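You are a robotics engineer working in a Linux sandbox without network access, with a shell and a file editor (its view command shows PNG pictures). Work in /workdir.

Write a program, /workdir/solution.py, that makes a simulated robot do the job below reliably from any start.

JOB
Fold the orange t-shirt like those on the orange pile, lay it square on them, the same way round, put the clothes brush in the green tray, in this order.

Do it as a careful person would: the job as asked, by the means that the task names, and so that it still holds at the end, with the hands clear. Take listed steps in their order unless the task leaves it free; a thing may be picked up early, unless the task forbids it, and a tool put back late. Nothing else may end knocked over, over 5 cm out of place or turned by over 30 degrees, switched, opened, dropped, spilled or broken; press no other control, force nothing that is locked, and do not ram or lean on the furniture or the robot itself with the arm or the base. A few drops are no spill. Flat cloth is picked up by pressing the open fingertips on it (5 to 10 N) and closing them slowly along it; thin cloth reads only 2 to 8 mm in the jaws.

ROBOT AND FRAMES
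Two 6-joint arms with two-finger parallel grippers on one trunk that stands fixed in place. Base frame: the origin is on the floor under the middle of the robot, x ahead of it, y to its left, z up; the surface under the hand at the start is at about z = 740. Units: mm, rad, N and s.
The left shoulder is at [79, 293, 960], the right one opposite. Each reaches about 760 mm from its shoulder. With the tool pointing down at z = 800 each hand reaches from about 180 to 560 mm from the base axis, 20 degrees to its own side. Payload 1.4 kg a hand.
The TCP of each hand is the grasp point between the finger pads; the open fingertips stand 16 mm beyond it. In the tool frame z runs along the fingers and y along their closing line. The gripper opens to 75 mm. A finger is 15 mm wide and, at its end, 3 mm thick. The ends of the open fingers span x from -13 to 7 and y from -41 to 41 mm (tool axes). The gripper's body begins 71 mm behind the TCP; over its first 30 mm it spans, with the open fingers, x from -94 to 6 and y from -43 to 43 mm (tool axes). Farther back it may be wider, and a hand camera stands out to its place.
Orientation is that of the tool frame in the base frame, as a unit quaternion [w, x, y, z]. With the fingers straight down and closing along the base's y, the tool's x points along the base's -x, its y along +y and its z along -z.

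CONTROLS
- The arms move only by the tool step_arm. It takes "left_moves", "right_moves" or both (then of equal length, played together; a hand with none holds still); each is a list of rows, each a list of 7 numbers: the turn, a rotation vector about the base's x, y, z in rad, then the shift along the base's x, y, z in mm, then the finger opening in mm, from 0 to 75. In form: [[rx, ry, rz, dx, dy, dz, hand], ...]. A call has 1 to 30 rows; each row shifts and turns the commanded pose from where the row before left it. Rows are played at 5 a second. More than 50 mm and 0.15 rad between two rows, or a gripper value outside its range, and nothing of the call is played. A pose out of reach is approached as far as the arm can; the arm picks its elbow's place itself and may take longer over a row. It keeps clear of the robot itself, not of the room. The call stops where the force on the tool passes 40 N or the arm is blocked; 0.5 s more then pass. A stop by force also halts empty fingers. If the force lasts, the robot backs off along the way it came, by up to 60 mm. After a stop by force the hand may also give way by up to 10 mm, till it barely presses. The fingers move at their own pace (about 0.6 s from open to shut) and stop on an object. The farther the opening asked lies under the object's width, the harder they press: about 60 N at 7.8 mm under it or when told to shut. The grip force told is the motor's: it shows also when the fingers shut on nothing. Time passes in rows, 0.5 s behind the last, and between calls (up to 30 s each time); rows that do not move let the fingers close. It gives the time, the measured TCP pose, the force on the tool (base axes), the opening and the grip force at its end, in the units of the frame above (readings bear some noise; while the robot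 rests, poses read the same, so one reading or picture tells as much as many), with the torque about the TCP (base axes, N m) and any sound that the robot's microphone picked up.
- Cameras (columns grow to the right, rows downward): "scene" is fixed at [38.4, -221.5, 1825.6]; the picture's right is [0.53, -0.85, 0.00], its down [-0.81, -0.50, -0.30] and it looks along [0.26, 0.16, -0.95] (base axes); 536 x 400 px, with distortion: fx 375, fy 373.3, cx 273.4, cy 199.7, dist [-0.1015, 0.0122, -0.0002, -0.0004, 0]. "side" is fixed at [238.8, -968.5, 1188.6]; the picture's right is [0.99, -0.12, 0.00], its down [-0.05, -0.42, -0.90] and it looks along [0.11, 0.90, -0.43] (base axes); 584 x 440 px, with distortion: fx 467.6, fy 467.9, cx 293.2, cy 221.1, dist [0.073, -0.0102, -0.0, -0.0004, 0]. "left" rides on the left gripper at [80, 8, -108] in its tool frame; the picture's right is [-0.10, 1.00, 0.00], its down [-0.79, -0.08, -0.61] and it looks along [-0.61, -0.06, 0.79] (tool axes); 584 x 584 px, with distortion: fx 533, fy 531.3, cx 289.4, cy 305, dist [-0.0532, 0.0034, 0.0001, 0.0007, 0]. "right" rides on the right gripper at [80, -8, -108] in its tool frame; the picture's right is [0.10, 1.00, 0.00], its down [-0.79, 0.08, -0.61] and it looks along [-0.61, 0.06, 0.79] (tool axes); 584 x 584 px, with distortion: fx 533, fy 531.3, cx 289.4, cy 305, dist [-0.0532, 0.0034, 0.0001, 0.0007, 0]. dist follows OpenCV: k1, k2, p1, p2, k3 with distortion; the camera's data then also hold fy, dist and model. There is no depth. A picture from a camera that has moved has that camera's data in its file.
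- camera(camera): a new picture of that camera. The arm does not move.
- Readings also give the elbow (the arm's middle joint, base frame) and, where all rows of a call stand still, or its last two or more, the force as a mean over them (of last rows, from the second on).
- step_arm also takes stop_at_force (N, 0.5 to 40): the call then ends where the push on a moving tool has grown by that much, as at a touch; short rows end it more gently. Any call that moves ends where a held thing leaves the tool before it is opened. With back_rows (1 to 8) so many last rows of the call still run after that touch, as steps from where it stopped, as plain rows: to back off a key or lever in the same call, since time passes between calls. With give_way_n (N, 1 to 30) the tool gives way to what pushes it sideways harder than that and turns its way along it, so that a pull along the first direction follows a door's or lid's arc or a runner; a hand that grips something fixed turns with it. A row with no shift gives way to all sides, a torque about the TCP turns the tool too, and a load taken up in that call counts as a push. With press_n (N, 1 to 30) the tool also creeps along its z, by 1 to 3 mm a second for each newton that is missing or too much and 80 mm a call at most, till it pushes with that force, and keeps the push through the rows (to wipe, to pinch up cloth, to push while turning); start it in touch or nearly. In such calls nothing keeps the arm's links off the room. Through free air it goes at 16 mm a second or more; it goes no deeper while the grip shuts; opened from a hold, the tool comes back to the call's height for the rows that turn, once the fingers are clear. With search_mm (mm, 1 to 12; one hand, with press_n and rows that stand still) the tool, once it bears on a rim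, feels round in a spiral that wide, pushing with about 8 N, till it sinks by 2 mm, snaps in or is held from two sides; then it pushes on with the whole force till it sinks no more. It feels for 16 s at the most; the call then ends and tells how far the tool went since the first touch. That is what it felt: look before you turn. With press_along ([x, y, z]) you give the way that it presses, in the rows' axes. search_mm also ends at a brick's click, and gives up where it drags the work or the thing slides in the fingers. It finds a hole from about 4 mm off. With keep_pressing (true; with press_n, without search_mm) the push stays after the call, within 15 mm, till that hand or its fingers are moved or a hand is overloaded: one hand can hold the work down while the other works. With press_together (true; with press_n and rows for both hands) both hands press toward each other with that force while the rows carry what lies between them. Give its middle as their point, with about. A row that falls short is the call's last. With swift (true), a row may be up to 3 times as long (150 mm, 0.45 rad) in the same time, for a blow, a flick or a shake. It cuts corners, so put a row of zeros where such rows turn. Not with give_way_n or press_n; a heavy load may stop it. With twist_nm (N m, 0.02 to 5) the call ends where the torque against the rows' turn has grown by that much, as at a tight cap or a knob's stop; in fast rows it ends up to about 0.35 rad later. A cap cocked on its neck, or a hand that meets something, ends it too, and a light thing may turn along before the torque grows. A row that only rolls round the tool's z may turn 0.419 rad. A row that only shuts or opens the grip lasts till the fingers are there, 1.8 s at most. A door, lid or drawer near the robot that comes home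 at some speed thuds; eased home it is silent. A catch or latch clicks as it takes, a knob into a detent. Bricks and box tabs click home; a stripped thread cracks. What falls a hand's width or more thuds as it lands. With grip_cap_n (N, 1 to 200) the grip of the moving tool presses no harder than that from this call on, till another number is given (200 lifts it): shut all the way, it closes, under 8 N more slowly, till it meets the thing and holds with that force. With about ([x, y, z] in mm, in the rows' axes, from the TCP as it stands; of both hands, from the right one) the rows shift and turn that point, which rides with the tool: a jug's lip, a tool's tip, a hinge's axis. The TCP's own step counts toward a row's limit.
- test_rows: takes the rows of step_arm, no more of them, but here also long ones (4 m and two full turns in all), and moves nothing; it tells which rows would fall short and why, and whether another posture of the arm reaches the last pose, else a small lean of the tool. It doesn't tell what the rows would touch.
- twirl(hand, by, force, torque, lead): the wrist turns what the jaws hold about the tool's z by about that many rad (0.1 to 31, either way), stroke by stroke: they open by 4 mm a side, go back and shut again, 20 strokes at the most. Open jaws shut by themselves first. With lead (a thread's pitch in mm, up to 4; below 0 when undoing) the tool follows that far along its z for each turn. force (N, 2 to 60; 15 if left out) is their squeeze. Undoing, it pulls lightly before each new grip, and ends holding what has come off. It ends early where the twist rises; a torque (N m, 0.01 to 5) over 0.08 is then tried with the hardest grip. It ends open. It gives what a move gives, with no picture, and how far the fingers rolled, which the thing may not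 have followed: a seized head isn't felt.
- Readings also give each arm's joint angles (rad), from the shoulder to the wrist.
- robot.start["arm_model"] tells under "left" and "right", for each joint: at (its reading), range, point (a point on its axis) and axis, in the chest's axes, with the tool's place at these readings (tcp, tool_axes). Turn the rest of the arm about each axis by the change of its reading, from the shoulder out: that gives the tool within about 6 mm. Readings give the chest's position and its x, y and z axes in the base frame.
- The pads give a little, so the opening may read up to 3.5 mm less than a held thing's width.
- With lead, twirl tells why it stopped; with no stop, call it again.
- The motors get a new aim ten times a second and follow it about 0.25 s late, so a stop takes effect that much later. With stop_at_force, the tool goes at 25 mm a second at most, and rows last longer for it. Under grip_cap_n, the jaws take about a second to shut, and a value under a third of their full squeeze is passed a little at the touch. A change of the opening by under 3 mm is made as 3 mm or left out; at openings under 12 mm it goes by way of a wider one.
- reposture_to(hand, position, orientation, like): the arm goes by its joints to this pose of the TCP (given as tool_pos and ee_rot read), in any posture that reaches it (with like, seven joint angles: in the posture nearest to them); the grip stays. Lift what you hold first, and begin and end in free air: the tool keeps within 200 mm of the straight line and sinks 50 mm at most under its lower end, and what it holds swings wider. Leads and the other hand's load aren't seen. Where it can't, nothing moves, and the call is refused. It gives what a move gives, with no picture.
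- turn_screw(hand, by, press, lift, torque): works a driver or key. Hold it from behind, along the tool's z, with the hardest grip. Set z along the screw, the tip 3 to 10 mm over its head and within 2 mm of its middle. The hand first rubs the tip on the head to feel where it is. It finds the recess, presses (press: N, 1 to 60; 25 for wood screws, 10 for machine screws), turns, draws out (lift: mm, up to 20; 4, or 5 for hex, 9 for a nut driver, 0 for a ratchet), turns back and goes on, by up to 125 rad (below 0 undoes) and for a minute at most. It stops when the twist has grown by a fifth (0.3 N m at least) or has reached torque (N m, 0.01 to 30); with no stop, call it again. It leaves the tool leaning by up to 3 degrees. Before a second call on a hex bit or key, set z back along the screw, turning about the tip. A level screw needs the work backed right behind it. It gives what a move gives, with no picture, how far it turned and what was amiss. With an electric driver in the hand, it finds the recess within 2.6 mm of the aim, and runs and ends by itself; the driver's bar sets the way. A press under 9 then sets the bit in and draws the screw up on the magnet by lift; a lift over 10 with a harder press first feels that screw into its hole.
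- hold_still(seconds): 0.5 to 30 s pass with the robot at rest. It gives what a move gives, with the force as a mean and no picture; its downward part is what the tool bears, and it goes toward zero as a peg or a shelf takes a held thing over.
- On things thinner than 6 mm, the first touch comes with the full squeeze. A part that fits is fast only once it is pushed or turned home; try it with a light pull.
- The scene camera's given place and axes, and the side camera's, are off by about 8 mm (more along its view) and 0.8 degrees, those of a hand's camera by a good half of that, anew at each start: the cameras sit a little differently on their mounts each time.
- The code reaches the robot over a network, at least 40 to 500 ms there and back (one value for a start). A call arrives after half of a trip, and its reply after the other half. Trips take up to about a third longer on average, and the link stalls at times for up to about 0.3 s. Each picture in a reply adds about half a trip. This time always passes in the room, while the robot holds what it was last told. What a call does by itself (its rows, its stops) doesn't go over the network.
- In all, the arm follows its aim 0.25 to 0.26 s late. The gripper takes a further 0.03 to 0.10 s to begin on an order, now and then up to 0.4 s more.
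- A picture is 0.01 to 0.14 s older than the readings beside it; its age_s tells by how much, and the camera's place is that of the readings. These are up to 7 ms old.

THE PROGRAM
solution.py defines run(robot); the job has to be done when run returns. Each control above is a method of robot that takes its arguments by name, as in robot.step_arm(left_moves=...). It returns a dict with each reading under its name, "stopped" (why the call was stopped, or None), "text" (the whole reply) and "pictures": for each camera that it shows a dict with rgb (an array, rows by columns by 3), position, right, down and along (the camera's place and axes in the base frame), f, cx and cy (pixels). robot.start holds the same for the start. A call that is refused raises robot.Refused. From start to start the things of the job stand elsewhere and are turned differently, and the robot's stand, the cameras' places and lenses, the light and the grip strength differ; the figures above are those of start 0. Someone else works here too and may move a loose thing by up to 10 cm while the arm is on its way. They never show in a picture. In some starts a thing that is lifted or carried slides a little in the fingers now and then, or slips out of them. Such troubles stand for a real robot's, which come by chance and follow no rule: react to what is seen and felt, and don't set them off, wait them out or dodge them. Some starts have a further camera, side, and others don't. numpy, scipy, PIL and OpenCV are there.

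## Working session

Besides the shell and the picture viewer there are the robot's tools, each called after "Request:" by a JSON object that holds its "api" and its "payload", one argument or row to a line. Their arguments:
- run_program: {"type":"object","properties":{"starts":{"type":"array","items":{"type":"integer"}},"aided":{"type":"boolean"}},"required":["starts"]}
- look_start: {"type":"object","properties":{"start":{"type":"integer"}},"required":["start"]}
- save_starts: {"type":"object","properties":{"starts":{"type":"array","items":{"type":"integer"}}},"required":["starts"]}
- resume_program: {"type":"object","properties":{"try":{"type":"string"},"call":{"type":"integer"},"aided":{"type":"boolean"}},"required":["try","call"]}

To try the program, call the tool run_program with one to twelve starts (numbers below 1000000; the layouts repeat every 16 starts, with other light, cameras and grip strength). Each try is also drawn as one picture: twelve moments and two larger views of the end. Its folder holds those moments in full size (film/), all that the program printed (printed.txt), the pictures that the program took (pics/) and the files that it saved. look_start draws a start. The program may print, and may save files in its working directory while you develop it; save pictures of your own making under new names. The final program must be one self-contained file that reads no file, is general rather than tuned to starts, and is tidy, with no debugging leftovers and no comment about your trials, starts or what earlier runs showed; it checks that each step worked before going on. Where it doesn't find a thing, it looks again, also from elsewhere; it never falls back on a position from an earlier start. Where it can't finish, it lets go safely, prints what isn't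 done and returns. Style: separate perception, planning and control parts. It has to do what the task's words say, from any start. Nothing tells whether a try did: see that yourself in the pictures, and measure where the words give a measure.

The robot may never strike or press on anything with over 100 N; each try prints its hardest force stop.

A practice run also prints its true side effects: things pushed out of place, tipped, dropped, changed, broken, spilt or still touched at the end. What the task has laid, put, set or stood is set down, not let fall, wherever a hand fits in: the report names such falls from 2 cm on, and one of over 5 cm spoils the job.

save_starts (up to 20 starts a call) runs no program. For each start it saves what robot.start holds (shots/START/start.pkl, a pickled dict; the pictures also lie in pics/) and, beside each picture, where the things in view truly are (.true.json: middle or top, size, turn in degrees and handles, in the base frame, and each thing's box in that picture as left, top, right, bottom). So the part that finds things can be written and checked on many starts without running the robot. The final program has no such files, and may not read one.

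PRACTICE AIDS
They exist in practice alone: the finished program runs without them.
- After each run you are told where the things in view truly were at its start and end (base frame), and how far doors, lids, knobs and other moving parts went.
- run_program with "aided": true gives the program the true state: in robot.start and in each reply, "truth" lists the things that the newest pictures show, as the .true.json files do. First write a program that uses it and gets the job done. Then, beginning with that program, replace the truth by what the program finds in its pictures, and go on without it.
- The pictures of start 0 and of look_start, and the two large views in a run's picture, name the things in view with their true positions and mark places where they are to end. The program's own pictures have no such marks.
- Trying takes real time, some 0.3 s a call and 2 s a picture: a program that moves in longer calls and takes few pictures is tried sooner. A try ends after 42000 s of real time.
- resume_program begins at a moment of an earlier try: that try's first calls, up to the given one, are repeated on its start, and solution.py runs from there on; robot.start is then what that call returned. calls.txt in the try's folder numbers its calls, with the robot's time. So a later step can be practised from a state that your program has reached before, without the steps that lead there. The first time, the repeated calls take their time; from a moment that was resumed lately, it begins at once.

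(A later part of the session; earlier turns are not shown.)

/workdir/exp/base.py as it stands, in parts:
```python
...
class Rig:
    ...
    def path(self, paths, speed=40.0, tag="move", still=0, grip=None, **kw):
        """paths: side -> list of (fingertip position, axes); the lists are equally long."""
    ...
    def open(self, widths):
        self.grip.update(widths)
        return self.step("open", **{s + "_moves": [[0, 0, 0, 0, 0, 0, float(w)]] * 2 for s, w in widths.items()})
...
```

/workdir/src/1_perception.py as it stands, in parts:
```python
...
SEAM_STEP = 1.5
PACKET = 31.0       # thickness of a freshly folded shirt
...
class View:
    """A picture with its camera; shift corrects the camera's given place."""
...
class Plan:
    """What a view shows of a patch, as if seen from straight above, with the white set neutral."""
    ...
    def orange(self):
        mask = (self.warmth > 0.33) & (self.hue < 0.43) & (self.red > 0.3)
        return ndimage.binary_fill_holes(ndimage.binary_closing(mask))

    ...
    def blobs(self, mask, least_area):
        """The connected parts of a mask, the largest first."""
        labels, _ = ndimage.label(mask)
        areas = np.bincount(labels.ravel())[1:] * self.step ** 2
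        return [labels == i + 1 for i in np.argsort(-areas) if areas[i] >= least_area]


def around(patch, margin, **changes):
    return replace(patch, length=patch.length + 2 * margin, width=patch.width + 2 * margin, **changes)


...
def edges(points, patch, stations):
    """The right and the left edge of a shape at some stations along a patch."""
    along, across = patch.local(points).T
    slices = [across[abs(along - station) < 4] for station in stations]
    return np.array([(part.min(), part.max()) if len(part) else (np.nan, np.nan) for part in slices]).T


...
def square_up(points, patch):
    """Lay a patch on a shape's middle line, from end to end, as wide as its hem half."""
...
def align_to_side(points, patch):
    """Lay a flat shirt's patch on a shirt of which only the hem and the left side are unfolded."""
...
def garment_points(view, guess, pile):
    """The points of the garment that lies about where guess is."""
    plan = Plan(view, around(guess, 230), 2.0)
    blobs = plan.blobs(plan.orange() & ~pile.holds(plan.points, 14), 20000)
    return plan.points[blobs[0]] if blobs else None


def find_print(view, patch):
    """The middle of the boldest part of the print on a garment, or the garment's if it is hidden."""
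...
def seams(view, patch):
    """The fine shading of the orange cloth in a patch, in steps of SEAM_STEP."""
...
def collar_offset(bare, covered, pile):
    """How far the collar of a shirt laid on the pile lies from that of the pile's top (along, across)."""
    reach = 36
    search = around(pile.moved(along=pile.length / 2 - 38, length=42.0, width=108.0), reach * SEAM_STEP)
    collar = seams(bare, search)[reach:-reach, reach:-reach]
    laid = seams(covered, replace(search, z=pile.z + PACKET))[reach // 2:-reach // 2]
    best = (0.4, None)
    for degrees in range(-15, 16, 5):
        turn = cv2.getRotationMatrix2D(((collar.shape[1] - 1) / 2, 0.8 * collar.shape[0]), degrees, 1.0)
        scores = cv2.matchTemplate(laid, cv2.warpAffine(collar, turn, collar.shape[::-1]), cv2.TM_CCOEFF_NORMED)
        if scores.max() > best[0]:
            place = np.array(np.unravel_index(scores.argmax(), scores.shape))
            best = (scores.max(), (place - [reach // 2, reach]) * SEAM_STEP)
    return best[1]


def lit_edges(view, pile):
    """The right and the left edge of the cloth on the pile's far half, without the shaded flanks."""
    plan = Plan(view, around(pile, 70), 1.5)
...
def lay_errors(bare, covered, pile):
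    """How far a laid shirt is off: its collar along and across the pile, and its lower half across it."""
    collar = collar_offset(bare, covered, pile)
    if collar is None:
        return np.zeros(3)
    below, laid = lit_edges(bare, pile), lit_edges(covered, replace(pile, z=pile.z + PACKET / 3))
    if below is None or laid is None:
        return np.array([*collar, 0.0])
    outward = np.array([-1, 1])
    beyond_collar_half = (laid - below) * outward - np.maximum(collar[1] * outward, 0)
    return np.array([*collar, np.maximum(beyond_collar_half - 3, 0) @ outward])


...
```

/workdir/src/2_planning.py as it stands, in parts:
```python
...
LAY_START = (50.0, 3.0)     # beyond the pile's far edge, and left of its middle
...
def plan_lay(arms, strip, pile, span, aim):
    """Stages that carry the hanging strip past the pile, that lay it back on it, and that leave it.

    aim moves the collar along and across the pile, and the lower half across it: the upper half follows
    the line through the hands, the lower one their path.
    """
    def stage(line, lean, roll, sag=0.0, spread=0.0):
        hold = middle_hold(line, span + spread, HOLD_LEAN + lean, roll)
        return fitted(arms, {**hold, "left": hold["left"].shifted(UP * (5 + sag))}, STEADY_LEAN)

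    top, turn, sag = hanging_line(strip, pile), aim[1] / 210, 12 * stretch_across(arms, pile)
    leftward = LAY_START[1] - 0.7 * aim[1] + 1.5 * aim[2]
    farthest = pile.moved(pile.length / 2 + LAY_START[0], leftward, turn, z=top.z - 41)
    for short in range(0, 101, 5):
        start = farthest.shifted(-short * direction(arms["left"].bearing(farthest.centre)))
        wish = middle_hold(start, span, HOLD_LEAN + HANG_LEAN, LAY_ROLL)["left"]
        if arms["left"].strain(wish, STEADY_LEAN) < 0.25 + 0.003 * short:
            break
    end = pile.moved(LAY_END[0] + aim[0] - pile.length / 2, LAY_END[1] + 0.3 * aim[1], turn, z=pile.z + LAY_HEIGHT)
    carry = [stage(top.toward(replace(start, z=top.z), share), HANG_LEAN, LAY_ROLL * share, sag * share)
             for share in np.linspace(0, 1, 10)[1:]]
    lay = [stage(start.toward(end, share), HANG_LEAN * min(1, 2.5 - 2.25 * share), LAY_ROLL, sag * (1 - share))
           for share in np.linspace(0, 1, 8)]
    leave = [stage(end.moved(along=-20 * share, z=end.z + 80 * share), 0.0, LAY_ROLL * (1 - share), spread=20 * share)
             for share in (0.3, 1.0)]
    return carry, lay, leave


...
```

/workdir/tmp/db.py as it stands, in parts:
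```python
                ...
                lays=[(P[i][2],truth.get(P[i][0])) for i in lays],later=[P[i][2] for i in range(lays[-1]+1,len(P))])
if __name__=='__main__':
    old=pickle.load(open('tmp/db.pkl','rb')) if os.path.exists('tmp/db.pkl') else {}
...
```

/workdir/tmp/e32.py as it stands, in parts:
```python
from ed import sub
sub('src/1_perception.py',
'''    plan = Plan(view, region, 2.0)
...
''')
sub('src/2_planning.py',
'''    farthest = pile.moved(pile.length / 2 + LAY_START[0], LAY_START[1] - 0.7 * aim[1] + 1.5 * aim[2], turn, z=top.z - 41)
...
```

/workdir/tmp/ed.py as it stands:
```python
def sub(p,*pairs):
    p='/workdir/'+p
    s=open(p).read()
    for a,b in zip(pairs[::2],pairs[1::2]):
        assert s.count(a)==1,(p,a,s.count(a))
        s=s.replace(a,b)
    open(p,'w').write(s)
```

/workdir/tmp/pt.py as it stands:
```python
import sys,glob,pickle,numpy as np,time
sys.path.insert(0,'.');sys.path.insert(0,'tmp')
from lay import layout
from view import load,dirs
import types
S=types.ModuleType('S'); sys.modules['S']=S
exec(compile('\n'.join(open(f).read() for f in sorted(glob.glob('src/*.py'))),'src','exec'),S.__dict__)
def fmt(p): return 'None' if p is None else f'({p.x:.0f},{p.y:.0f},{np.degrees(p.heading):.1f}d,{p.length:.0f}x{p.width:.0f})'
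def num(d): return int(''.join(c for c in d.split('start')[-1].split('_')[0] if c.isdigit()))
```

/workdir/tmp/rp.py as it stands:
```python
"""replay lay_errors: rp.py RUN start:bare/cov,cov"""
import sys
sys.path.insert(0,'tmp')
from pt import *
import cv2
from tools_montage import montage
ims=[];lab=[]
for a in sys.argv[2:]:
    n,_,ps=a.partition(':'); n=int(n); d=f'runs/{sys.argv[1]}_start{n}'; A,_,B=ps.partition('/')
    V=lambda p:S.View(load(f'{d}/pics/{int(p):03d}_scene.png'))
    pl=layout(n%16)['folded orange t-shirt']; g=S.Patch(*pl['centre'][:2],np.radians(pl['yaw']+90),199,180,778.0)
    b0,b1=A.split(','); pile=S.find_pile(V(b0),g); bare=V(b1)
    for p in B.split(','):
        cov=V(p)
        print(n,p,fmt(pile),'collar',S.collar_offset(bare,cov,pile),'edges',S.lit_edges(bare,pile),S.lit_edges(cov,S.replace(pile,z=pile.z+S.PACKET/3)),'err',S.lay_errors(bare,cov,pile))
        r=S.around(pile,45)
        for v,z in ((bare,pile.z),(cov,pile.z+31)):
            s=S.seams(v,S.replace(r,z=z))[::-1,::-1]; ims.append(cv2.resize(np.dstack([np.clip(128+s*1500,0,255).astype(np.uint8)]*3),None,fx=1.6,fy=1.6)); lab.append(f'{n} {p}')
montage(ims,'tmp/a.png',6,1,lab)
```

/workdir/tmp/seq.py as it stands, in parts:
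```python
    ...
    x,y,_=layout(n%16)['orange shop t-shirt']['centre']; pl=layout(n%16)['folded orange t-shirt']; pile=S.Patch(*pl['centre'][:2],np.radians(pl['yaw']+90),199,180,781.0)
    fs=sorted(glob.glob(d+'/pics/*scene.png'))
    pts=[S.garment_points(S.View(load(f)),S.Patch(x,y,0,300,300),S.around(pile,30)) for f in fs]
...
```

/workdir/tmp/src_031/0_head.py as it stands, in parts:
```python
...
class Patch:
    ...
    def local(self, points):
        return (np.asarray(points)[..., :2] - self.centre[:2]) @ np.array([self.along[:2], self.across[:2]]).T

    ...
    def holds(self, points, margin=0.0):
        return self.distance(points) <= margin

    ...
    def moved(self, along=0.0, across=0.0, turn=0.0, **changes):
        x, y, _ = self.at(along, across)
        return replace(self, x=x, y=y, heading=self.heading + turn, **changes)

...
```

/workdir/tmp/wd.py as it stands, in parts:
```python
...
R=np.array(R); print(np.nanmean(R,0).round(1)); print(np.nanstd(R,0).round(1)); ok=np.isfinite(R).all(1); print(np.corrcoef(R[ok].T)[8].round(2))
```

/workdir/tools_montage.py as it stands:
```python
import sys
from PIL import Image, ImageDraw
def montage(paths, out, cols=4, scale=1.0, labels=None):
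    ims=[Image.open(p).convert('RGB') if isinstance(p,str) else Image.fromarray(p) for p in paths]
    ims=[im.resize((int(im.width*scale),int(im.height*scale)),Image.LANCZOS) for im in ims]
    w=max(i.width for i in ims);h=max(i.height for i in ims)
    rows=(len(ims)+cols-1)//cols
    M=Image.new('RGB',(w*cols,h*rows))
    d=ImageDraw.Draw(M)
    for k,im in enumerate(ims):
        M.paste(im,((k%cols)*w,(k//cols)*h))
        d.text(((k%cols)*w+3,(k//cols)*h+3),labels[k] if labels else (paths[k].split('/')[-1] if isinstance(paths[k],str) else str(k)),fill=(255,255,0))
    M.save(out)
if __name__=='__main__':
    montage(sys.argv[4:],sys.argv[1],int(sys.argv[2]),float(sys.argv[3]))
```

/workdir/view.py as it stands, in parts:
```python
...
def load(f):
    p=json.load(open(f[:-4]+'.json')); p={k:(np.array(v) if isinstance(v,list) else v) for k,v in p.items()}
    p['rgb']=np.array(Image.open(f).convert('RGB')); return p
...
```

```bash
cd /workdir/tmp && python3 - <<'EOF'
from ed import sub
sub('src/1_perception.py',
'''    laid = seams(covered, replace(search, z=pile.z + PACKET))[reach // 2:-reach // 2]
    best = (0.4, None)
    for degrees in range(-15, 16, 5):
        turn = cv2.getRotationMatrix2D(((collar.shape[1] - 1) / 2, 0.8 * collar.shape[0]), degrees, 1.0)
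        scores = cv2.matchTemplate(laid, cv2.warpAffine(collar, turn, collar.shape[::-1]), cv2.TM_CCOEFF_NORMED)
        if scores.max() > best[0]:
            place = np.array(np.unravel_index(scores.argmax(), scores.shape))
            best = (scores.max(), (place - [reach // 2, reach]) * SEAM_STEP)
    return best[1]
''',
'''    laid = seams(covered, replace(search, z=pile.z + PACKET))
    logo = pile.local(find_print(covered, replace(pile, z=pile.z + PACKET))) - pile.local(find_print(bare, pile))
    expected = logo[0] - 7 if np.linalg.norm(logo) < 50 else 0.0    # the hands hide the print's near end, or all of it
    likely = abs(np.arange(-reach, reach + 1) * SEAM_STEP - expected)[:, None] < 20
    best = (0.4, None)
    for degrees in range(-15, 16, 5):
        turn = cv2.getRotationMatrix2D(((collar.shape[1] - 1) / 2, 0.8 * collar.shape[0]), degrees, 1.0)
        scores = cv2.matchTemplate(laid, cv2.warpAffine(collar, turn, collar.shape[::-1]), cv2.TM_CCOEFF_NORMED)
        scores = scores * likely
        if scores.max() > best[0]:
            best = (scores.max(), (np.array(np.unravel_index(scores.argmax(), scores.shape)) - reach) * SEAM_STEP)
    return best[1]
''',
'''    outward = np.array([-1, 1])
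    beyond_collar_half = (laid - below) * outward - np.maximum(collar[1] * outward, 0)
    return np.array([*collar, np.maximum(beyond_collar_half - 3, 0) @ outward])
''',
'''    return np.array([*collar, np.mean(laid - below) - collar[1] / 3])
''')
sub('src/2_planning.py','leftward = LAY_START[1] - 0.7 * aim[1] + 1.5 * aim[2]','leftward = LAY_START[1] - 0.7 * aim[1] + aim[2]')
EOF
cd .. && cat > tmp/lg.py <<'EOF'
"""lay_errors against truth"""
import sys,pickle
sys.path.insert(0,'tmp')
from pt import *
DB=pickle.load(open('tmp/db.pkl','rb')); R=[]
def I(a): return 'None' if a is None else ','.join(f'{x:.0f}' for x in np.ravel(a))
for d,r in DB.items():
    if sys.argv[1:] and r['run'] not in sys.argv[1:]: continue
    pile=r['pile']; bare=S.View(load(r['clear'])); out=''
    for f,t in r['lays']:
        v=S.View(load(f)); e=S.lay_errors(bare,v,pile)
        tr=None if t is None else r['true'].local(np.array(t['neck']))-[88,0]
        out+=f" | {I(e)}"+('' if tr is None else f' ({I(tr)})')
        if tr is not None and abs(tr).max()<60: R.append(e[:2]-tr)
    print(r['run'],r['n'],f"L{r['n']%16}",out)
if R: print(np.mean(R,0),np.std(R,0),abs(np.array(R)).max(0))
EOF
python3 tmp/lg.py; python3 tmp/wd.py | tail -3
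```

```text
029 104 L8  | -3,8,9 (-3,11)
029 107 L11  | -8,-4,-3 (-6,-7) | -6,-4,-4 (-5,-7)
029 108 L12  | -4,2,-6 (-3,-1) | -3,2,-6 (-2,-2)
029 115 L3  | 3,16,-1 (89,197)
029 117 L5  | -10,10,-1 (-14,18)
029 118 L6  | -9,33,3 (-8,27) | -3,12,1 (-4,10) | -3,12,3 (-5,11)
029 119 L7  | -16,-12,1 (-11,-16) | 2,4,-2 (6,-0) | 3,6,-0 (7,1)
029 121 L9  | -3,8,5 (-9,13)
029 135 L7  | -15,-4,-14 (-12,-9) | 3,9,-10 (7,2) | 4,9,-2 (8,1)
029 147 L3  | -4,12,-2 (92,206)
029 151 L7  | -21,-8,3 (-19,-5) | -3,3,4 (-2,1)
030 115 L3  | 2,-12,-0 (-1,-13) | 0,3,11 (-1,9) | 20,-4,3 (15,-2)
030 123 L11  | 3,-6,-8 (2,-8)
030 131 L3  | 10,-9,2 (8,-9)
030 133 L5  | -6,12,5 (-10,12) | -4,12,5 (-9,13)
030 134 L6  | 8,38,-4 (4,34) | 6,9,-10 (-0,7) | 2,12,-8 (-5,10)
030 136 L8  | 2,-8,3 (-1,-8)
030 137 L9  | 0,21,-5 (-1,21) | -2,6,-13 (-2,4)
030 147 L3  | 2,-2,-4 (0,-1)
030 163 L3  | 0,9,2 (-2,9) | 0,10,3 (-2,11)
030 167 L7  | -3,-20,-2 (-9,-19) | 2,6,5 (3,8)
030 179 L3  | 12,-6,-15 (8,-4) | -6,4,-5 (-9,10)
030 195 L3  | -2,3,-0 (106,210)
031 115 L3  | 2,12,-10 (4,14)
031 126 L14  | 0,-18,-4 (-2,-21) | 3,0,-1 (1,-2)
031 132 L4  | 0,-6,8 (-0,-8) | 0,3,4 (2,-6)
031 133 L5  | -4,-9,-2 (-6,-8)
031 134 L6  | 10,15,-4 (10,16)
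031 135 L7  | -3,-15,-10 (-4,-13)
031 137 L9  | 4,10,-10 (2,4)
031 149 L5  | -14,22,-2 (-13,17) | 0,6,-12 (-1,1) | -2,9,-4 (-1,6)
031 163 L3  | 6,-2,-2 (2,2)
031 167 L7  | -6,-18,-8 (-8,-20) | -2,-2,-1 (-1,-4)
031 195 L3  | -2,21,4 (-5,26) | -4,8,3 (-10,14)
032 200 L8  | 4,9,4
032 201 L9  | 2,20,-21 | -4,18,-14 | -3,3,-20
032 202 L10  | 4,15,-1
032 203 L11  | 6,0,-8
032 204 L12  | -6,-4,-10 | -3,-3,-12
032 205 L13  | -8,12,-8
032 206 L14  | -4,-27,-0 | 2,-9,-3
032 207 L15  | -2,-12,-0 | 0,-12,0
032 208 L0  | -8,8,-5
032 209 L1  | -2,3,-4
032 210 L2  | 3,9,1
032 211 L3  | -4,-3,9
033 212 L4  | 0,-22,9 | 2,-15,12 | 4,-14,10
033 213 L5  | -12,24,0 | 2,3,-8 | -2,0,-5
033 214 L6  | 3,21,-18 | -3,6,-13 | -3,-2,-12
033 215 L7  | -2,16,-14 | -22,16,-12
033 216 L8  | -2,-2,-4 | -2,0,-4
033 217 L9  | -2,12,-3
033 218 L10  | 2,2,-10 | 3,0,-10
033 219 L11  | 2,4,-4
033 220 L12  | -2,2,-7
033 221 L13  | -10,3,-6 | -8,4,-2
033 222 L14  | -3,-22,-1 | 2,-6,7
033 223 L15  | 3,-12,-3
[1.01029851 0.86665926] [2.80428046 3.60835848] [6.21718503 8.85162745]
[150.1 150.7 153.3  -2.5 162.2 145.7 155.   -0.5  10.3  10.3   1.7]
[ 7.   9.4  7.6  5.9  9.8  5.4  6.7  4.9 11.1 11.7  0.7]
[ 0.23  0.33  0.31  0.05 -0.05  0.21  0.44  0.13  1.    0.86  0.42]
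```

```bash
cd /workdir && python3 tmp/rp.py 033 215:94,94/110,113 217:88,88/ 2>&1 | head -3; python3 - <<'EOF'
import sys,pickle
sys.path.insert(0,'tmp')
from pt import *
import cv2
from tools_montage import montage
DB=pickle.load(open('tmp/db.pkl','rb')); ims=[];lab=[]
for d in ('runs/033_start215','runs/033_start217','runs/032_start201'):
    r=DB[d]; pile=r['pile']
    for f,z in [(r['clear'],0)]+[(f,31) for f,_ in r['lays'][:1]]:
        p=S.Plan(S.View(load(f)),S.around(S.replace(pile,z=pile.z+z),45),0.8)
        im=(np.clip(np.dstack([p.red,p.green,p.blue])[::-1,::-1],0,1.1)*225).astype(np.uint8).copy()
        g=cv2.resize(np.dstack([np.clip(128+S.seams(S.View(load(f)),S.around(S.replace(pile,z=pile.z+z),45))[::-1,::-1]*1500,0,255).astype(np.uint8)]*3),im.shape[1::-1])
        ims+= [im,g]; lab+=[d[-3:]]*2
montage(ims,'tmp/a.png',4,1,lab)
EOF
```

```text
215 110 (380,-186,7.3d,187x165) collar [-1.5 16.5] edges [-82.5  94.5] [-106.5  100.5] err [ -1.5  16.5 -14.5]
215 113 (380,-186,7.3d,187x165) collar [-22.5  16.5] edges [-82.5  94.5] [-105.  105.] err [-22.5  16.5 -11.5]
Traceback (most recent call last):
```

View /workdir/tmp/a.png

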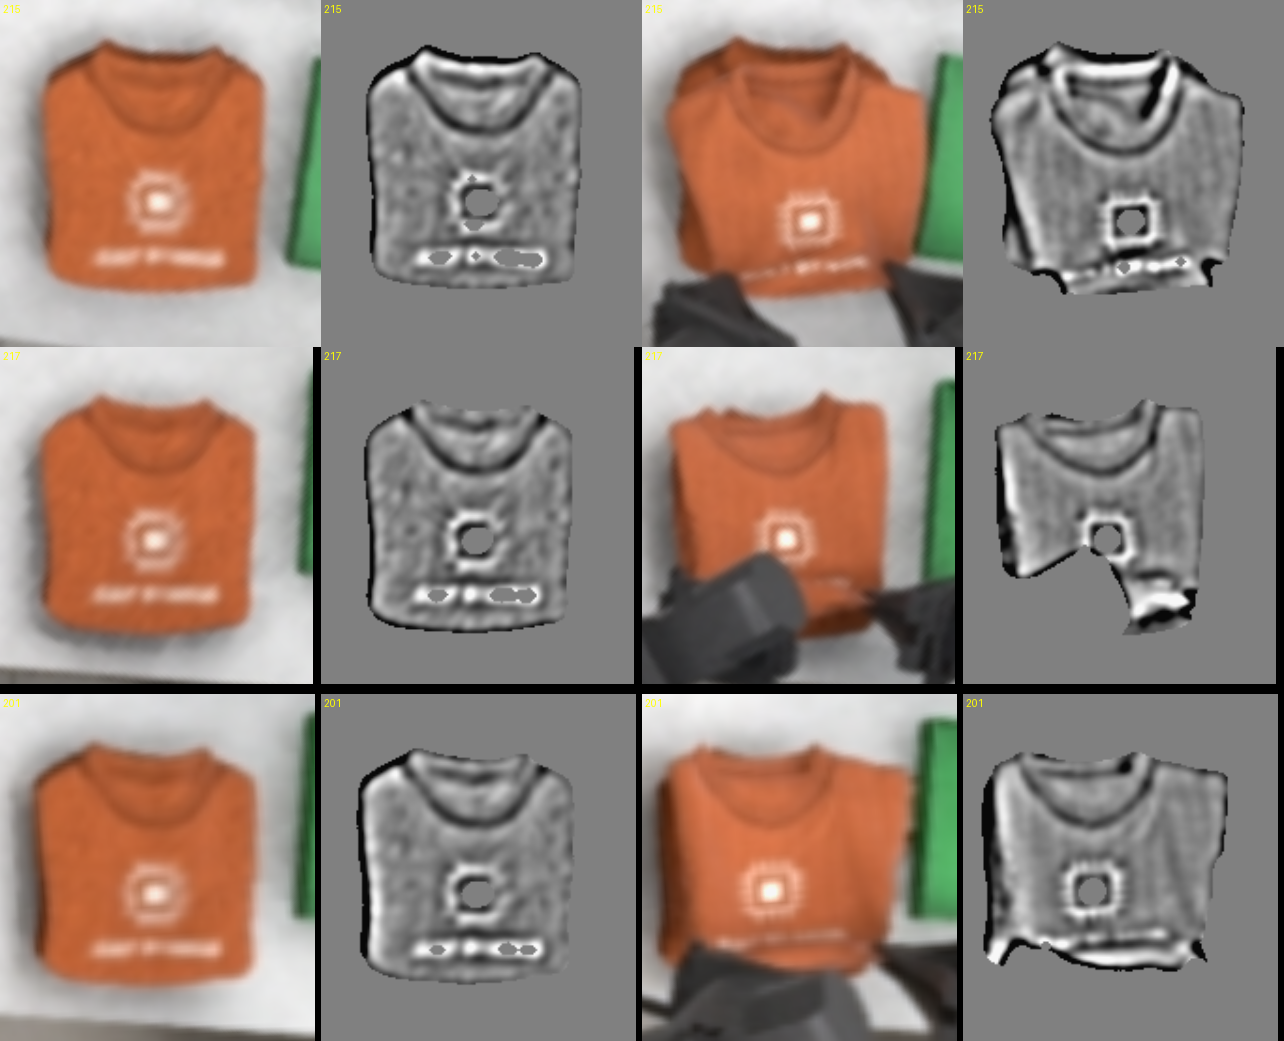

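```bash
cd /workdir && cat > tmp/rf.py <<'EOF'
"""strips (before slide, after slide, first lay) sorted by right flare"""
import sys,pickle
sys.path.insert(0,'tmp')
from pt import *
import cv2
from tools_montage import montage
DB=pickle.load(open('tmp/db.pkl','rb')); rows=[]
for d,r in DB.items():
    if sys.argv[1:] and r['run'] not in sys.argv[1:]: continue
    pile=r['pile']; bare=S.View(load(r['clear'])); v=S.View(load(r['lays'][0][0]))
    c=S.collar_offset(bare,v,pile)
    if c is None: continue
    top=S.replace(pile,z=pile.z+25).moved(*c)
    p=S.Plan(v,S.around(top,70),1.5); o=p.orange(); lit=o&(p.red>0.8*np.percentile(p.red[o&top.holds(p.points)],55))
    lit=S.ndimage.binary_opening(lit,iterations=2); b=p.blobs(lit,3000)[0]
    e=np.nanmedian(S.edges(p.points[b],top,np.linspace(45,70,5)),1)
    rows.append((-e[0],e[1],r))
rows.sort(key=lambda x:-x[0])
print(' '.join(f"{r['run']}/{r['n']}L{r['n']%16}:{a:.0f},{b:.0f}" for a,b,r in rows)); print(np.mean([x[:2] for x in rows],0),np.std([x[:2] for x in rows],0))
pickle.dump({r['d']:(a,b) for a,b,r in rows},open('tmp/flare.pkl','wb'))
ims=[];lab=[]
for key in ('before','after'):
  for a,b,r in rows[:8]+rows[-8:]:
    f,g=r[key]; p=S.Plan(S.View(load(f)),S.replace(g,length=440,width=200),1.0)
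    m=np.median(p.red[p.orange()]); im=np.clip(150+(p.red/m-1)*900,0,255)*p.orange()
    ims.append(np.dstack([im[::-1,::-1].astype(np.uint8)]*3)); lab.append(f"{r['n']} {a:.0f}")
montage(ims[:8]+ims[16:24]+ims[8:16]+ims[24:],'tmp/a.png',8,0.8,lab[:8]+lab[16:24]+lab[8:16]+lab[24:])
EOF
python3 tmp/rf.py
```

```text
030/134L6:117,80 033/215L7:117,84 032/201L9:111,75 029/118L6:108,98 031/149L5:107,90 033/214L6:106,78 032/205L13:105,90 031/195L3:102,89 033/221L13:101,82 030/137L9:98,75 033/218L10:98,89 033/213L5:96,93 032/208L0:93,84 033/220L12:93,92 032/204L12:93,96 029/117L5:90,92 030/163L3:90,96 031/137L9:89,69 030/123L11:88,90 030/133L5:88,90 031/115L3:88,81 032/200L8:88,89 032/202L10:88,81 033/219L11:87,92 032/210L2:87,92 031/133L5:86,99 031/134L6:86,76 033/216L8:86,90 029/108L12:86,96 033/217L9:86,87 030/195L3:84,89 032/203L11:84,80 031/163L3:84,94 030/147L3:83,99 032/209L1:83,84 029/147L3:81,86 029/104L8:81,98 029/115L3:80,87 029/121L9:80,96 031/126L14:80,105 030/179L3:80,86 029/107L11:78,90 033/223L15:78,105 031/132L4:77,120 029/135L7:76,81 030/136L8:76,99 031/167L7:76,112 032/207L15:76,105 031/135L7:75,104 032/211L3:75,107 029/119L7:74,90 033/222L14:72,107 030/131L3:72,96 032/206L14:72,92 029/151L7:71,102 030/167L7:71,113 030/115L3:62,108 033/212L4:62,117
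[86.12068966 92.40517241] [12.30654099 10.71916464]
```

View /workdir/tmp/a.png

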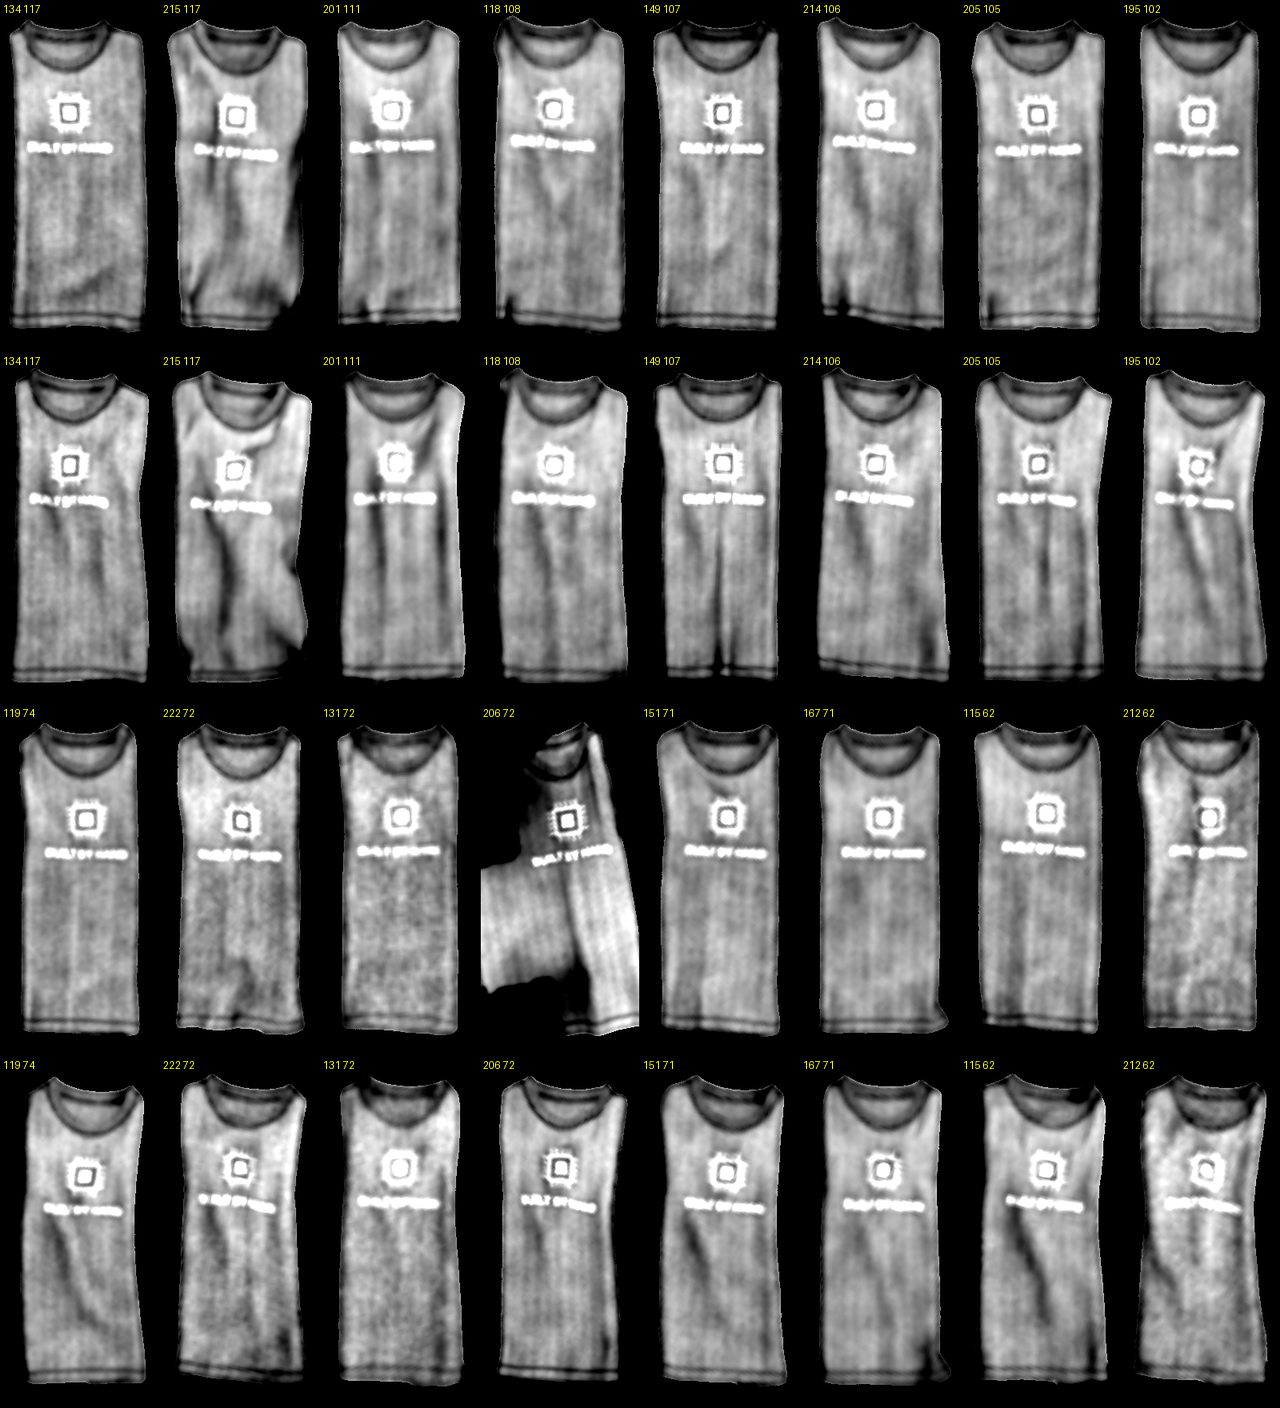

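```bash
cd /workdir && cat > tmp/hw.py <<'EOF'
"""half-widths from the print at each stage"""
import sys,pickle,os
sys.path.insert(0,'tmp')
from pt import *
from multiprocessing import Pool
DB=pickle.load(open('tmp/db.pkl','rb')); FL=pickle.load(open('tmp/flare.pkl','rb'))
def I(a): return ','.join(f'{x:.0f}' for x in np.ravel(a))
def one(d):
    r=DB[d]; f,g=r['before']; fs=[x for x in sorted(glob.glob(d+'/pics/*scene.png')) if x<f][::-1][:8]; best=None
    for x in fs:
        v=S.View(load(x)); p=S.garment_points(v,g,r['pile'])
        if p is None: continue
        a=len(p)*4
        if 80000<a<106000:
            q=S.square_up(p,g)
            if 205<q.width<255 and (best is None or a>best[0]): best=(a,v,p,q)
    if best is None: return None
    _,v,p,q=best; q=S.align_to_side(p,S.replace(q,width=301.,length=398.))
    e=S.edges(p,q,np.array([-.44,0,.36])*398)[0]; out=[*(-e),q.local(S.find_print(v,q.moved(across=40,width=220)))[1]]
    for f,g in (r['before'],r['after']):
        v=S.View(load(f)); pts=S.garment_points(v,g,r['pile']); a,b=S.edges(pts,g,np.array([-.44,0,.36])*g.length); c=g.local(S.find_print(v,g))[1]
        out+=[b[0]-a[0],c-a[2],b[2]-c]
    return out+list(FL[d])
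if __name__=='__main__':
    D=[d for d in DB if d in FL and (not sys.argv[1:] or DB[d]['run'] in sys.argv[1:])]; D.sort(key=lambda d:DB[d]['n']%16)
    with Pool(2) as p: R=p.map(one,D)
    for d,x in zip(D,R):
        if x: print(DB[d]['run'],DB[d]['n'],f"L{DB[d]['n']%16}",'fold1',I(x[:3]),'logo',I(x[3]),'| strip hem',I(x[4]),'sh',I(x[5:7]),'| slid',I(x[7]),I(x[8:10]),'| pile',I(x[10:]))
    pickle.dump({d:x for d,x in zip(D,R) if x},open('tmp/hw.pkl','wb'))
    R=np.array([x for x in R if x]); R=R[np.isfinite(R).all(1)]; np.set_printoptions(linewidth=200,suppress=True)
    print(R.mean(0).round(0)); print(R.std(0).round(1)); print(np.corrcoef(R.T).round(2)[[5,6,10,11]])
EOF
python3 tmp/hw.py
```

```text
032 208 L0 fold1 59,61,59 logo 2 | strip hem 148 sh 76,82 | slid 150 78,78 | pile 93,84
032 209 L1 fold1 58,54,53 logo 2 | strip hem 152 sh 66,86 | slid 166 72,82 | pile 83,84
029 147 L3 fold1 51,54,47 logo 8 | strip hem 150 sh 74,78 | slid 158 92,64 | pile 81,86
030 147 L3 fold1 56,49,47 logo 16 | strip hem 146 sh 80,70 | slid 158 80,66 | pile 83,99
030 163 L3 fold1 66,56,56 logo 8 | strip hem 144 sh 76,74 | slid 160 88,66 | pile 90,96
030 195 L3 fold1 68,53,46 logo 10 | strip hem 154 sh 68,80 | slid 158 74,76 | pile 84,89
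031 115 L3 fold1 65,55,58 logo 4 | strip hem 156 sh 82,72 | slid 190 86,70 | pile 88,81
031 163 L3 fold1 60,52,56 logo 8 | strip hem 150 sh 70,82 | slid 162 80,72 | pile 84,94
031 195 L3 fold1 66,55,51 logo 10 | strip hem 150 sh 74,72 | slid 164 84,66 | pile 102,89
032 211 L3 fold1 58,54,50 logo 10 | strip hem 142 sh 70,84 | slid 156 74,82 | pile 75,107
033 212 L4 fold1 53,52,54 logo 4 | strip hem 140 sh 62,92 | slid 170 74,82 | pile 62,117
029 117 L5 fold1 58,60,53 logo 8 | strip hem 152 sh 74,82 | slid 152 80,78 | pile 90,92
030 133 L5 fold1 58,62,57 logo 2 | strip hem 152 sh 72,88 | slid 174 78,86 | pile 88,90
031 133 L5 fold1 60,60,61 logo 4 | strip hem 152 sh 76,84 | slid 162 82,80 | pile 86,99
031 149 L5 fold1 60,56,47 logo 10 | strip hem 154 sh 74,88 | slid 144 72,86 | pile 107,90
033 213 L5 fold1 64,63,58 logo 2 | strip hem 156 sh 66,90 | slid 182 66,92 | pile 96,93
029 118 L6 fold1 46,58,65 logo 2 | strip hem 162 sh 88,70 | slid 162 90,70 | pile 108,98
030 134 L6 fold1 71,62,56 logo 4 | strip hem 166 sh 92,72 | slid 178 98,68 | pile 117,80
031 134 L6 fold1 64,59,54 logo 2 | strip hem 154 sh 78,68 | slid 168 80,64 | pile 86,76
029 119 L7 fold1 58,52,53 logo 2 | strip hem 148 sh 62,84 | slid 154 72,76 | pile 74,90
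029 135 L7 fold1 62,49,46 logo 8 | strip hem 146 sh 68,80 | slid 156 74,78 | pile 76,81
029 151 L7 fold1 63,52,49 logo 6 | strip hem 146 sh 64,86 | slid 158 70,82 | pile 71,102
030 167 L7 fold1 57,59,59 logo 4 | strip hem 158 sh 70,80 | slid 162 70,78 | pile 71,113
031 135 L7 fold1 58,50,49 logo 4 | strip hem 148 sh 66,80 | slid 164 68,80 | pile 75,104
031 167 L7 fold1 50,56,60 logo 0 | strip hem 140 sh 68,86 | slid 146 72,82 | pile 76,112
029 104 L8 fold1 50,57,54 logo 8 | strip hem 146 sh 76,88 | slid 150 80,86 | pile 81,98
030 136 L8 fold1 82,264,110 logo 18 | strip hem 146 sh 74,88 | slid 152 80,86 | pile 76,99
032 200 L8 fold1 54,59,51 logo 6 | strip hem 156 sh 80,84 | slid 162 82,82 | pile 88,89
030 137 L9 fold1 50,50,42 logo 14 | strip hem 154 sh 76,68 | slid 158 78,64 | pile 98,75
032 201 L9 fold1 54,51,45 logo 10 | strip hem 152 sh 84,66 | slid 158 84,66 | pile 111,75
033 217 L9 fold1 54,54,48 logo 14 | strip hem 150 sh 80,72 | slid 164 80,68 | pile 86,87
032 202 L10 fold1 55,55,56 logo 4 | strip hem 146 sh 64,84 | slid 154 70,78 | pile 88,81
033 218 L10 fold1 58,61,61 logo 2 | strip hem 146 sh 74,92 | slid 152 82,88 | pile 98,89
030 123 L11 fold1 63,61,60 logo 0 | strip hem 152 sh 66,82 | slid 166 74,76 | pile 88,90
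032 203 L11 fold1 63,62,60 logo 4 | strip hem 150 sh 78,80 | slid 182 84,72 | pile 84,80
033 219 L11 fold1 58,51,43 logo 8 | strip hem 160 sh 80,74 | slid 166 86,68 | pile 87,92
029 108 L12 fold1 56,56,60 logo 4 | strip hem 148 sh 78,86 | slid 172 80,82 | pile 86,96
033 221 L13 fold1 48,59,64 logo 2 | strip hem 152 sh 76,82 | slid 168 80,78 | pile 101,82
031 126 L14 fold1 77,254,102 logo -38 | strip hem 152 sh 70,82 | slid 162 78,76 | pile 80,105
032 206 L14 fold1 55,59,54 logo 6 | strip hem 124 sh 50,70 | slid 156 82,76 | pile 72,92
033 222 L14 fold1 78,7,105 logo -40 | strip hem 158 sh 70,82 | slid 164 80,74 | pile 72,107
032 207 L15 fold1 61,61,49 logo 4 | strip hem 154 sh 78,82 | slid 158 84,78 | pile 76,105
033 223 L15 fold1 59,59,47 logo 6 | strip hem 154 sh 72,78 | slid 158 78,74 | pile 78,105
[ 60.  65.  57.   4. 150.  73.  80. 162.  79.  76.  86.  93.]
[ 7.6 43.9 14.5 10.4  6.8  7.5  6.9  9.4  6.5  7.2 11.7 10.4]
[[-0.02 -0.01 -0.04  0.15  0.65  1.   -0.41  0.24  0.69 -0.41  0.64 -0.32]
 [ 0.08  0.17  0.26 -0.17 -0.18 -0.41  1.   -0.16 -0.51  0.89 -0.34  0.42]
 [-0.1  -0.09 -0.16  0.18  0.49  0.64 -0.34  0.13  0.44 -0.24  1.   -0.62]
 [ 0.08  0.15  0.29 -0.27 -0.21 -0.32  0.42 -0.21 -0.3   0.37 -0.62  1.  ]]
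```

```bash
cd /workdir && grep -n -A28 'find shirt' runs/030_start134/log.txt | grep -v "^[0-9]*-{'name\|brush" | awk '/fold_under/{p=1} p' | head -48 | cut -c1-200
```

```text
55-[33] travel<approach<take<fold_under<fold_sides<s t=70.0 cpu=0.0 | l22 [477 264 774] [-91   0   0] F=[0 0 3] w=49.9 | r22 [458 -90 775] [88  0  0] F=[0 0 1] w=49.9
56-[34] camera scene disturbed<approach<take<fold_under<fold_side
59-   > disturbed  False
60-[35] pinch<take<fold_under<fold_sides<stack_shirt t=70.9 cpu=0.1 | l1 [475 265 747] [-92   0   0] F=[-5  1  2] w=49.9 | r1 [458 -91 746] [88  0  0] F=[-2 -1  2] w=49.9
61-[36] pinch<take<fold_under<fold_sides<stack_shirt t=80.3 cpu=0.0 | l14 [472 268 738] [-92  -2  -1] F=[-5 -2 12] w=3.7 | r14 [461 -93 739] [88 -1  0] F=[-4 -1 13] w=3.7
62-[37] unload<take<fold_under<fold_sides<stack_shir t=81.3 cpu=0.0 | l2 [475 266 755] [-92  -1   0] F=[ 1  0 -2] w=3.5 | r2 [460 -92 755] [89  0  0] F=[ 6  4 -2] w=3.7
63-[38] haul<fold_under<fold_sides<stack_shirt t=84.7 cpu=0.3 | l13 [626 258 920] [-92   5  20] F=[-4  0 -2] w=3.5 | r13 [607 -97 918] [ 88  22 -20] F=[-3  0 -1] w=3.5
64-[39] haul<fold_under<fold_sides<stack_shirt t=88.9 cpu=0.0 | l18 [442 264 745] [-93   0   1] F=[ 4 -1  0] w=3.5 | r18 [422 -89 749] [89  0  0] F=[ 4  2 -1] w=3.5
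65-[40] grip<fold_under<fold_sides<stack_shirt t=90.0 cpu=0.0 | l2 [440 264 745] [-92   0   1] F=[ 0 -1  0] w=29.4 | r2 [421 -89 749] [89  0  0] F=[ 0 -2 -2] w=29.4
66-[41] rise<fold_under<fold_sides<stack_shirt t=91.2 cpu=0.0 | l3 [438 264 814] [-92   0   0] F=[ 2  0 -2] w=29.4 | r3 [421 -90 818] [89  0  0] F=[-1  0 -3] w=29.4
--
71:   > find shirt (531,88,742 -83.9d 399x219)
72-[44] camera scene find_garment<fold_sides<stack_shirt
75:   > find shirt (474,82,742 -94.7d 390x300)
76-[45] travel<approach<take<fold_under<fold_sides<s t=101.7 cpu=0.2 | l22 [564 256 773] [-94   0  -1] F=[0 0 1] w=49.5 | r22 [ 542 -100  774] [85 11 -1] F=[5 2 0] w=50.6
77-[46] camera scene disturbed<approach<take<fold_under<fold_side
80-   > disturbed  False
81-[47] pinch<take<fold_under<fold_sides<stack_shirt t=102.7 cpu=0.1 | l1 [565 254 748] [-95   0  -1] F=[-1  1  2] w=49.5 | r1 [ 544 -100  747] [85 10  0] F=[-9 -4  1] w=50.6
82-[48] pinch<take<fold_under<fold_sides<stack_shirt t=108.1 cpu=0.0 STOP=stopped in row 11 (left hand): the held thing left the tool; the commanded pose is now the | l14 [567 260 740] [-95  -3   0] F
83-[49] pinch<take<fold_under<fold_sides<stack_shirt t=110.1 cpu=0.0 | l4 [567 259 738] [-95  -4   0] F=[ 2  0 12] w=3.2 | r4 [ 545 -101  738] [85  9 -2] F=[ 2  1 12] w=2.5
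84-[50] grip<smooth_out<take<fold_under<fold_sides<s t=112.2 cpu=0.0 | r6 [563 -99 742] [85 10 -6] F=[2 0 9] w=56.6
85-[51] unload<smooth_out<take<fold_under<fold_sides t=113.2 cpu=0.0 | r2 [ 545 -102  755] [85  9 -2] F=[ 1  0 -2] w=57.0
86-[52] pinch<take<fold_under<fold_sides<stack_shirt t=114.0 cpu=0.0 | r1 [545 -94 752] [85 11 -1] F=[-6 -2  0] w=57.0
87-[53] pinch<take<fold_under<fold_sides<stack_shirt t=125.5 cpu=0.0 | r16 [545 -94 738] [85 11 -1] F=[ 1  0 14] w=3.7
88-[54] unload<take<fold_under<fold_sides<stack_shir t=126.5 cpu=0.0 | l2 [565 254 754] [-95  -2   0] F=[-5  2  0] w=3.2 | r2 [544 -93 751] [85 11 -1] F=[-2 -1 -2] w=3.5
89-[55] haul<fold_under<fold_sides<stack_shirt t=129.7 cpu=0.0 | l13 [415 267 887] [-95   0  -1] F=[ 2  0 -1] w=3.2 | r13 [394 -80 901] [86 11 -1] F=[3 3 1] w=3.5
90-[56] haul<fold_under<fold_sides<stack_shirt t=134.2 cpu=0.0 | l18 [579 252 747] [-94   1   1] F=[4 0 0] w=3.2 | r18 [559 -96 747] [85 13 -3] F=[6 3 0] w=3.5
91-[57] grip<fold_under<fold_sides<stack_shirt t=140.0 cpu=0.0 | l2 [580 252 748] [-94   1   1] F=[-5  2  1] w=30.1 | r2 [559 -96 746] [85 13 -4] F=[ 4  2 -1] w=29.4
92-[58] rise<fold_under<fold_sides<stack_shirt t=141.3 cpu=0.0 | l3 [579 252 814] [-95   1   3] F=[ 5  0 -1] w=30.1 | r3 [561 -96 815] [85 15 -5] F=[-5 -2 -2] w=29.4
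93-[59] travel<find_garment<fold_under<fold_sides<st t=146.1 cpu=0.0 | l21 [263 336 962] [10  5  0] F=[ 3 -1  1] w=30.1 | r21 [ 263 -336  961] [-10   5  -1] F=[ 1  0 -1] w=29.4
94-[60] camera scene find_garment<fold_under<fold_sides<stack_shi
97:   > find shirt (494,81,742 -93.4d 383x166)
98-[61] travel<approach<slide<stack_shirt t=151.5 cpu=0.2 | l22 [504 230 773] [-93  10  -2] F=[0 1 2] w=75.0 | r22 [486 -11 775] [-5 10  1] F=[1 1 1] w=0.0
99-[62] camera scene disturbed<approach<slide<stack_shirt
102-   > disturbed  False
103-[63] slide<slide<stack_shirt t=152.5 cpu=0.2 | l1 [506 230 748] [-93  10  -3] F=[-4  0  1] w=75.0 | r1 [487 -11 747] [-5 10 -1] F=[0 1 0] w=0.0
104-[64] grip<press<slide<slide<stack_shirt t=154.5 cpu=0.0 | l7 [506 230 743] [-93  10  -3] F=[0 0 7] w=74.8 | r7 [487 -11 743] [-5 10 -1] F=[3 2 7] w=0.0
105-[65] grip<press<slide<slide<stack_shirt t=155.7 cpu=0.0 | l3 [506 230 743] [-93  10  -3] F=[1 0 8] w=74.8 | r3 [487 -11 743] [-5 10 -1] F=[2 2 7] w=0.0
106-[66] slide<slide<stack_shirt t=161.5 cpu=0.0 | l26 [349 118 743] [-21  11  -1] F=[2 2 7] w=75.0 | r26 [579  11 740] [68 30 -7] F=[-1  0  6] w=0.0
107-[67] rise<slide<slide<stack_shirt t=162.7 cpu=0.0 | l3 [343 117 809] [-21  10  -2] F=[ 0  0 -2] w=75.0 | r3 [580  10 802] [68 30 -7] F=[ 1  1 -2] w=0.0
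108-[68] travel<find_garment<slide<stack_shirt t=167.2 cpu=0.0 | l20 [262 335 961] [11  5  0] F=[ 0  0 -2] w=75.0 | r20 [ 263 -336  963] [-10   5   0] F=[ 1  0 -2] w=0.0
109-[69] camera scene find_garment<slide<stack_shirt
112:   > find shirt (494,60,742 -24.4d 389x168)
113-[70] camera scene find_pile<lay_on_pile<inspect<stack_shirt
116-   > find pile (492,-265,774 -6.0d 186x165)
117-[71] hang<travel<approach<take<lay_on_pile<inspec t=174.2 cpu=0.1 | l28 [511 116 779] [-115   34   -2] F=[ 4  0 -1] w=75.0 | r28 [467   9 779] [66 34  0] F=[0 0 3] w=75.0
118-[72] camera scene disturbed<approach<take<lay_on_pile<inspect<
121-   > disturbed  False
```

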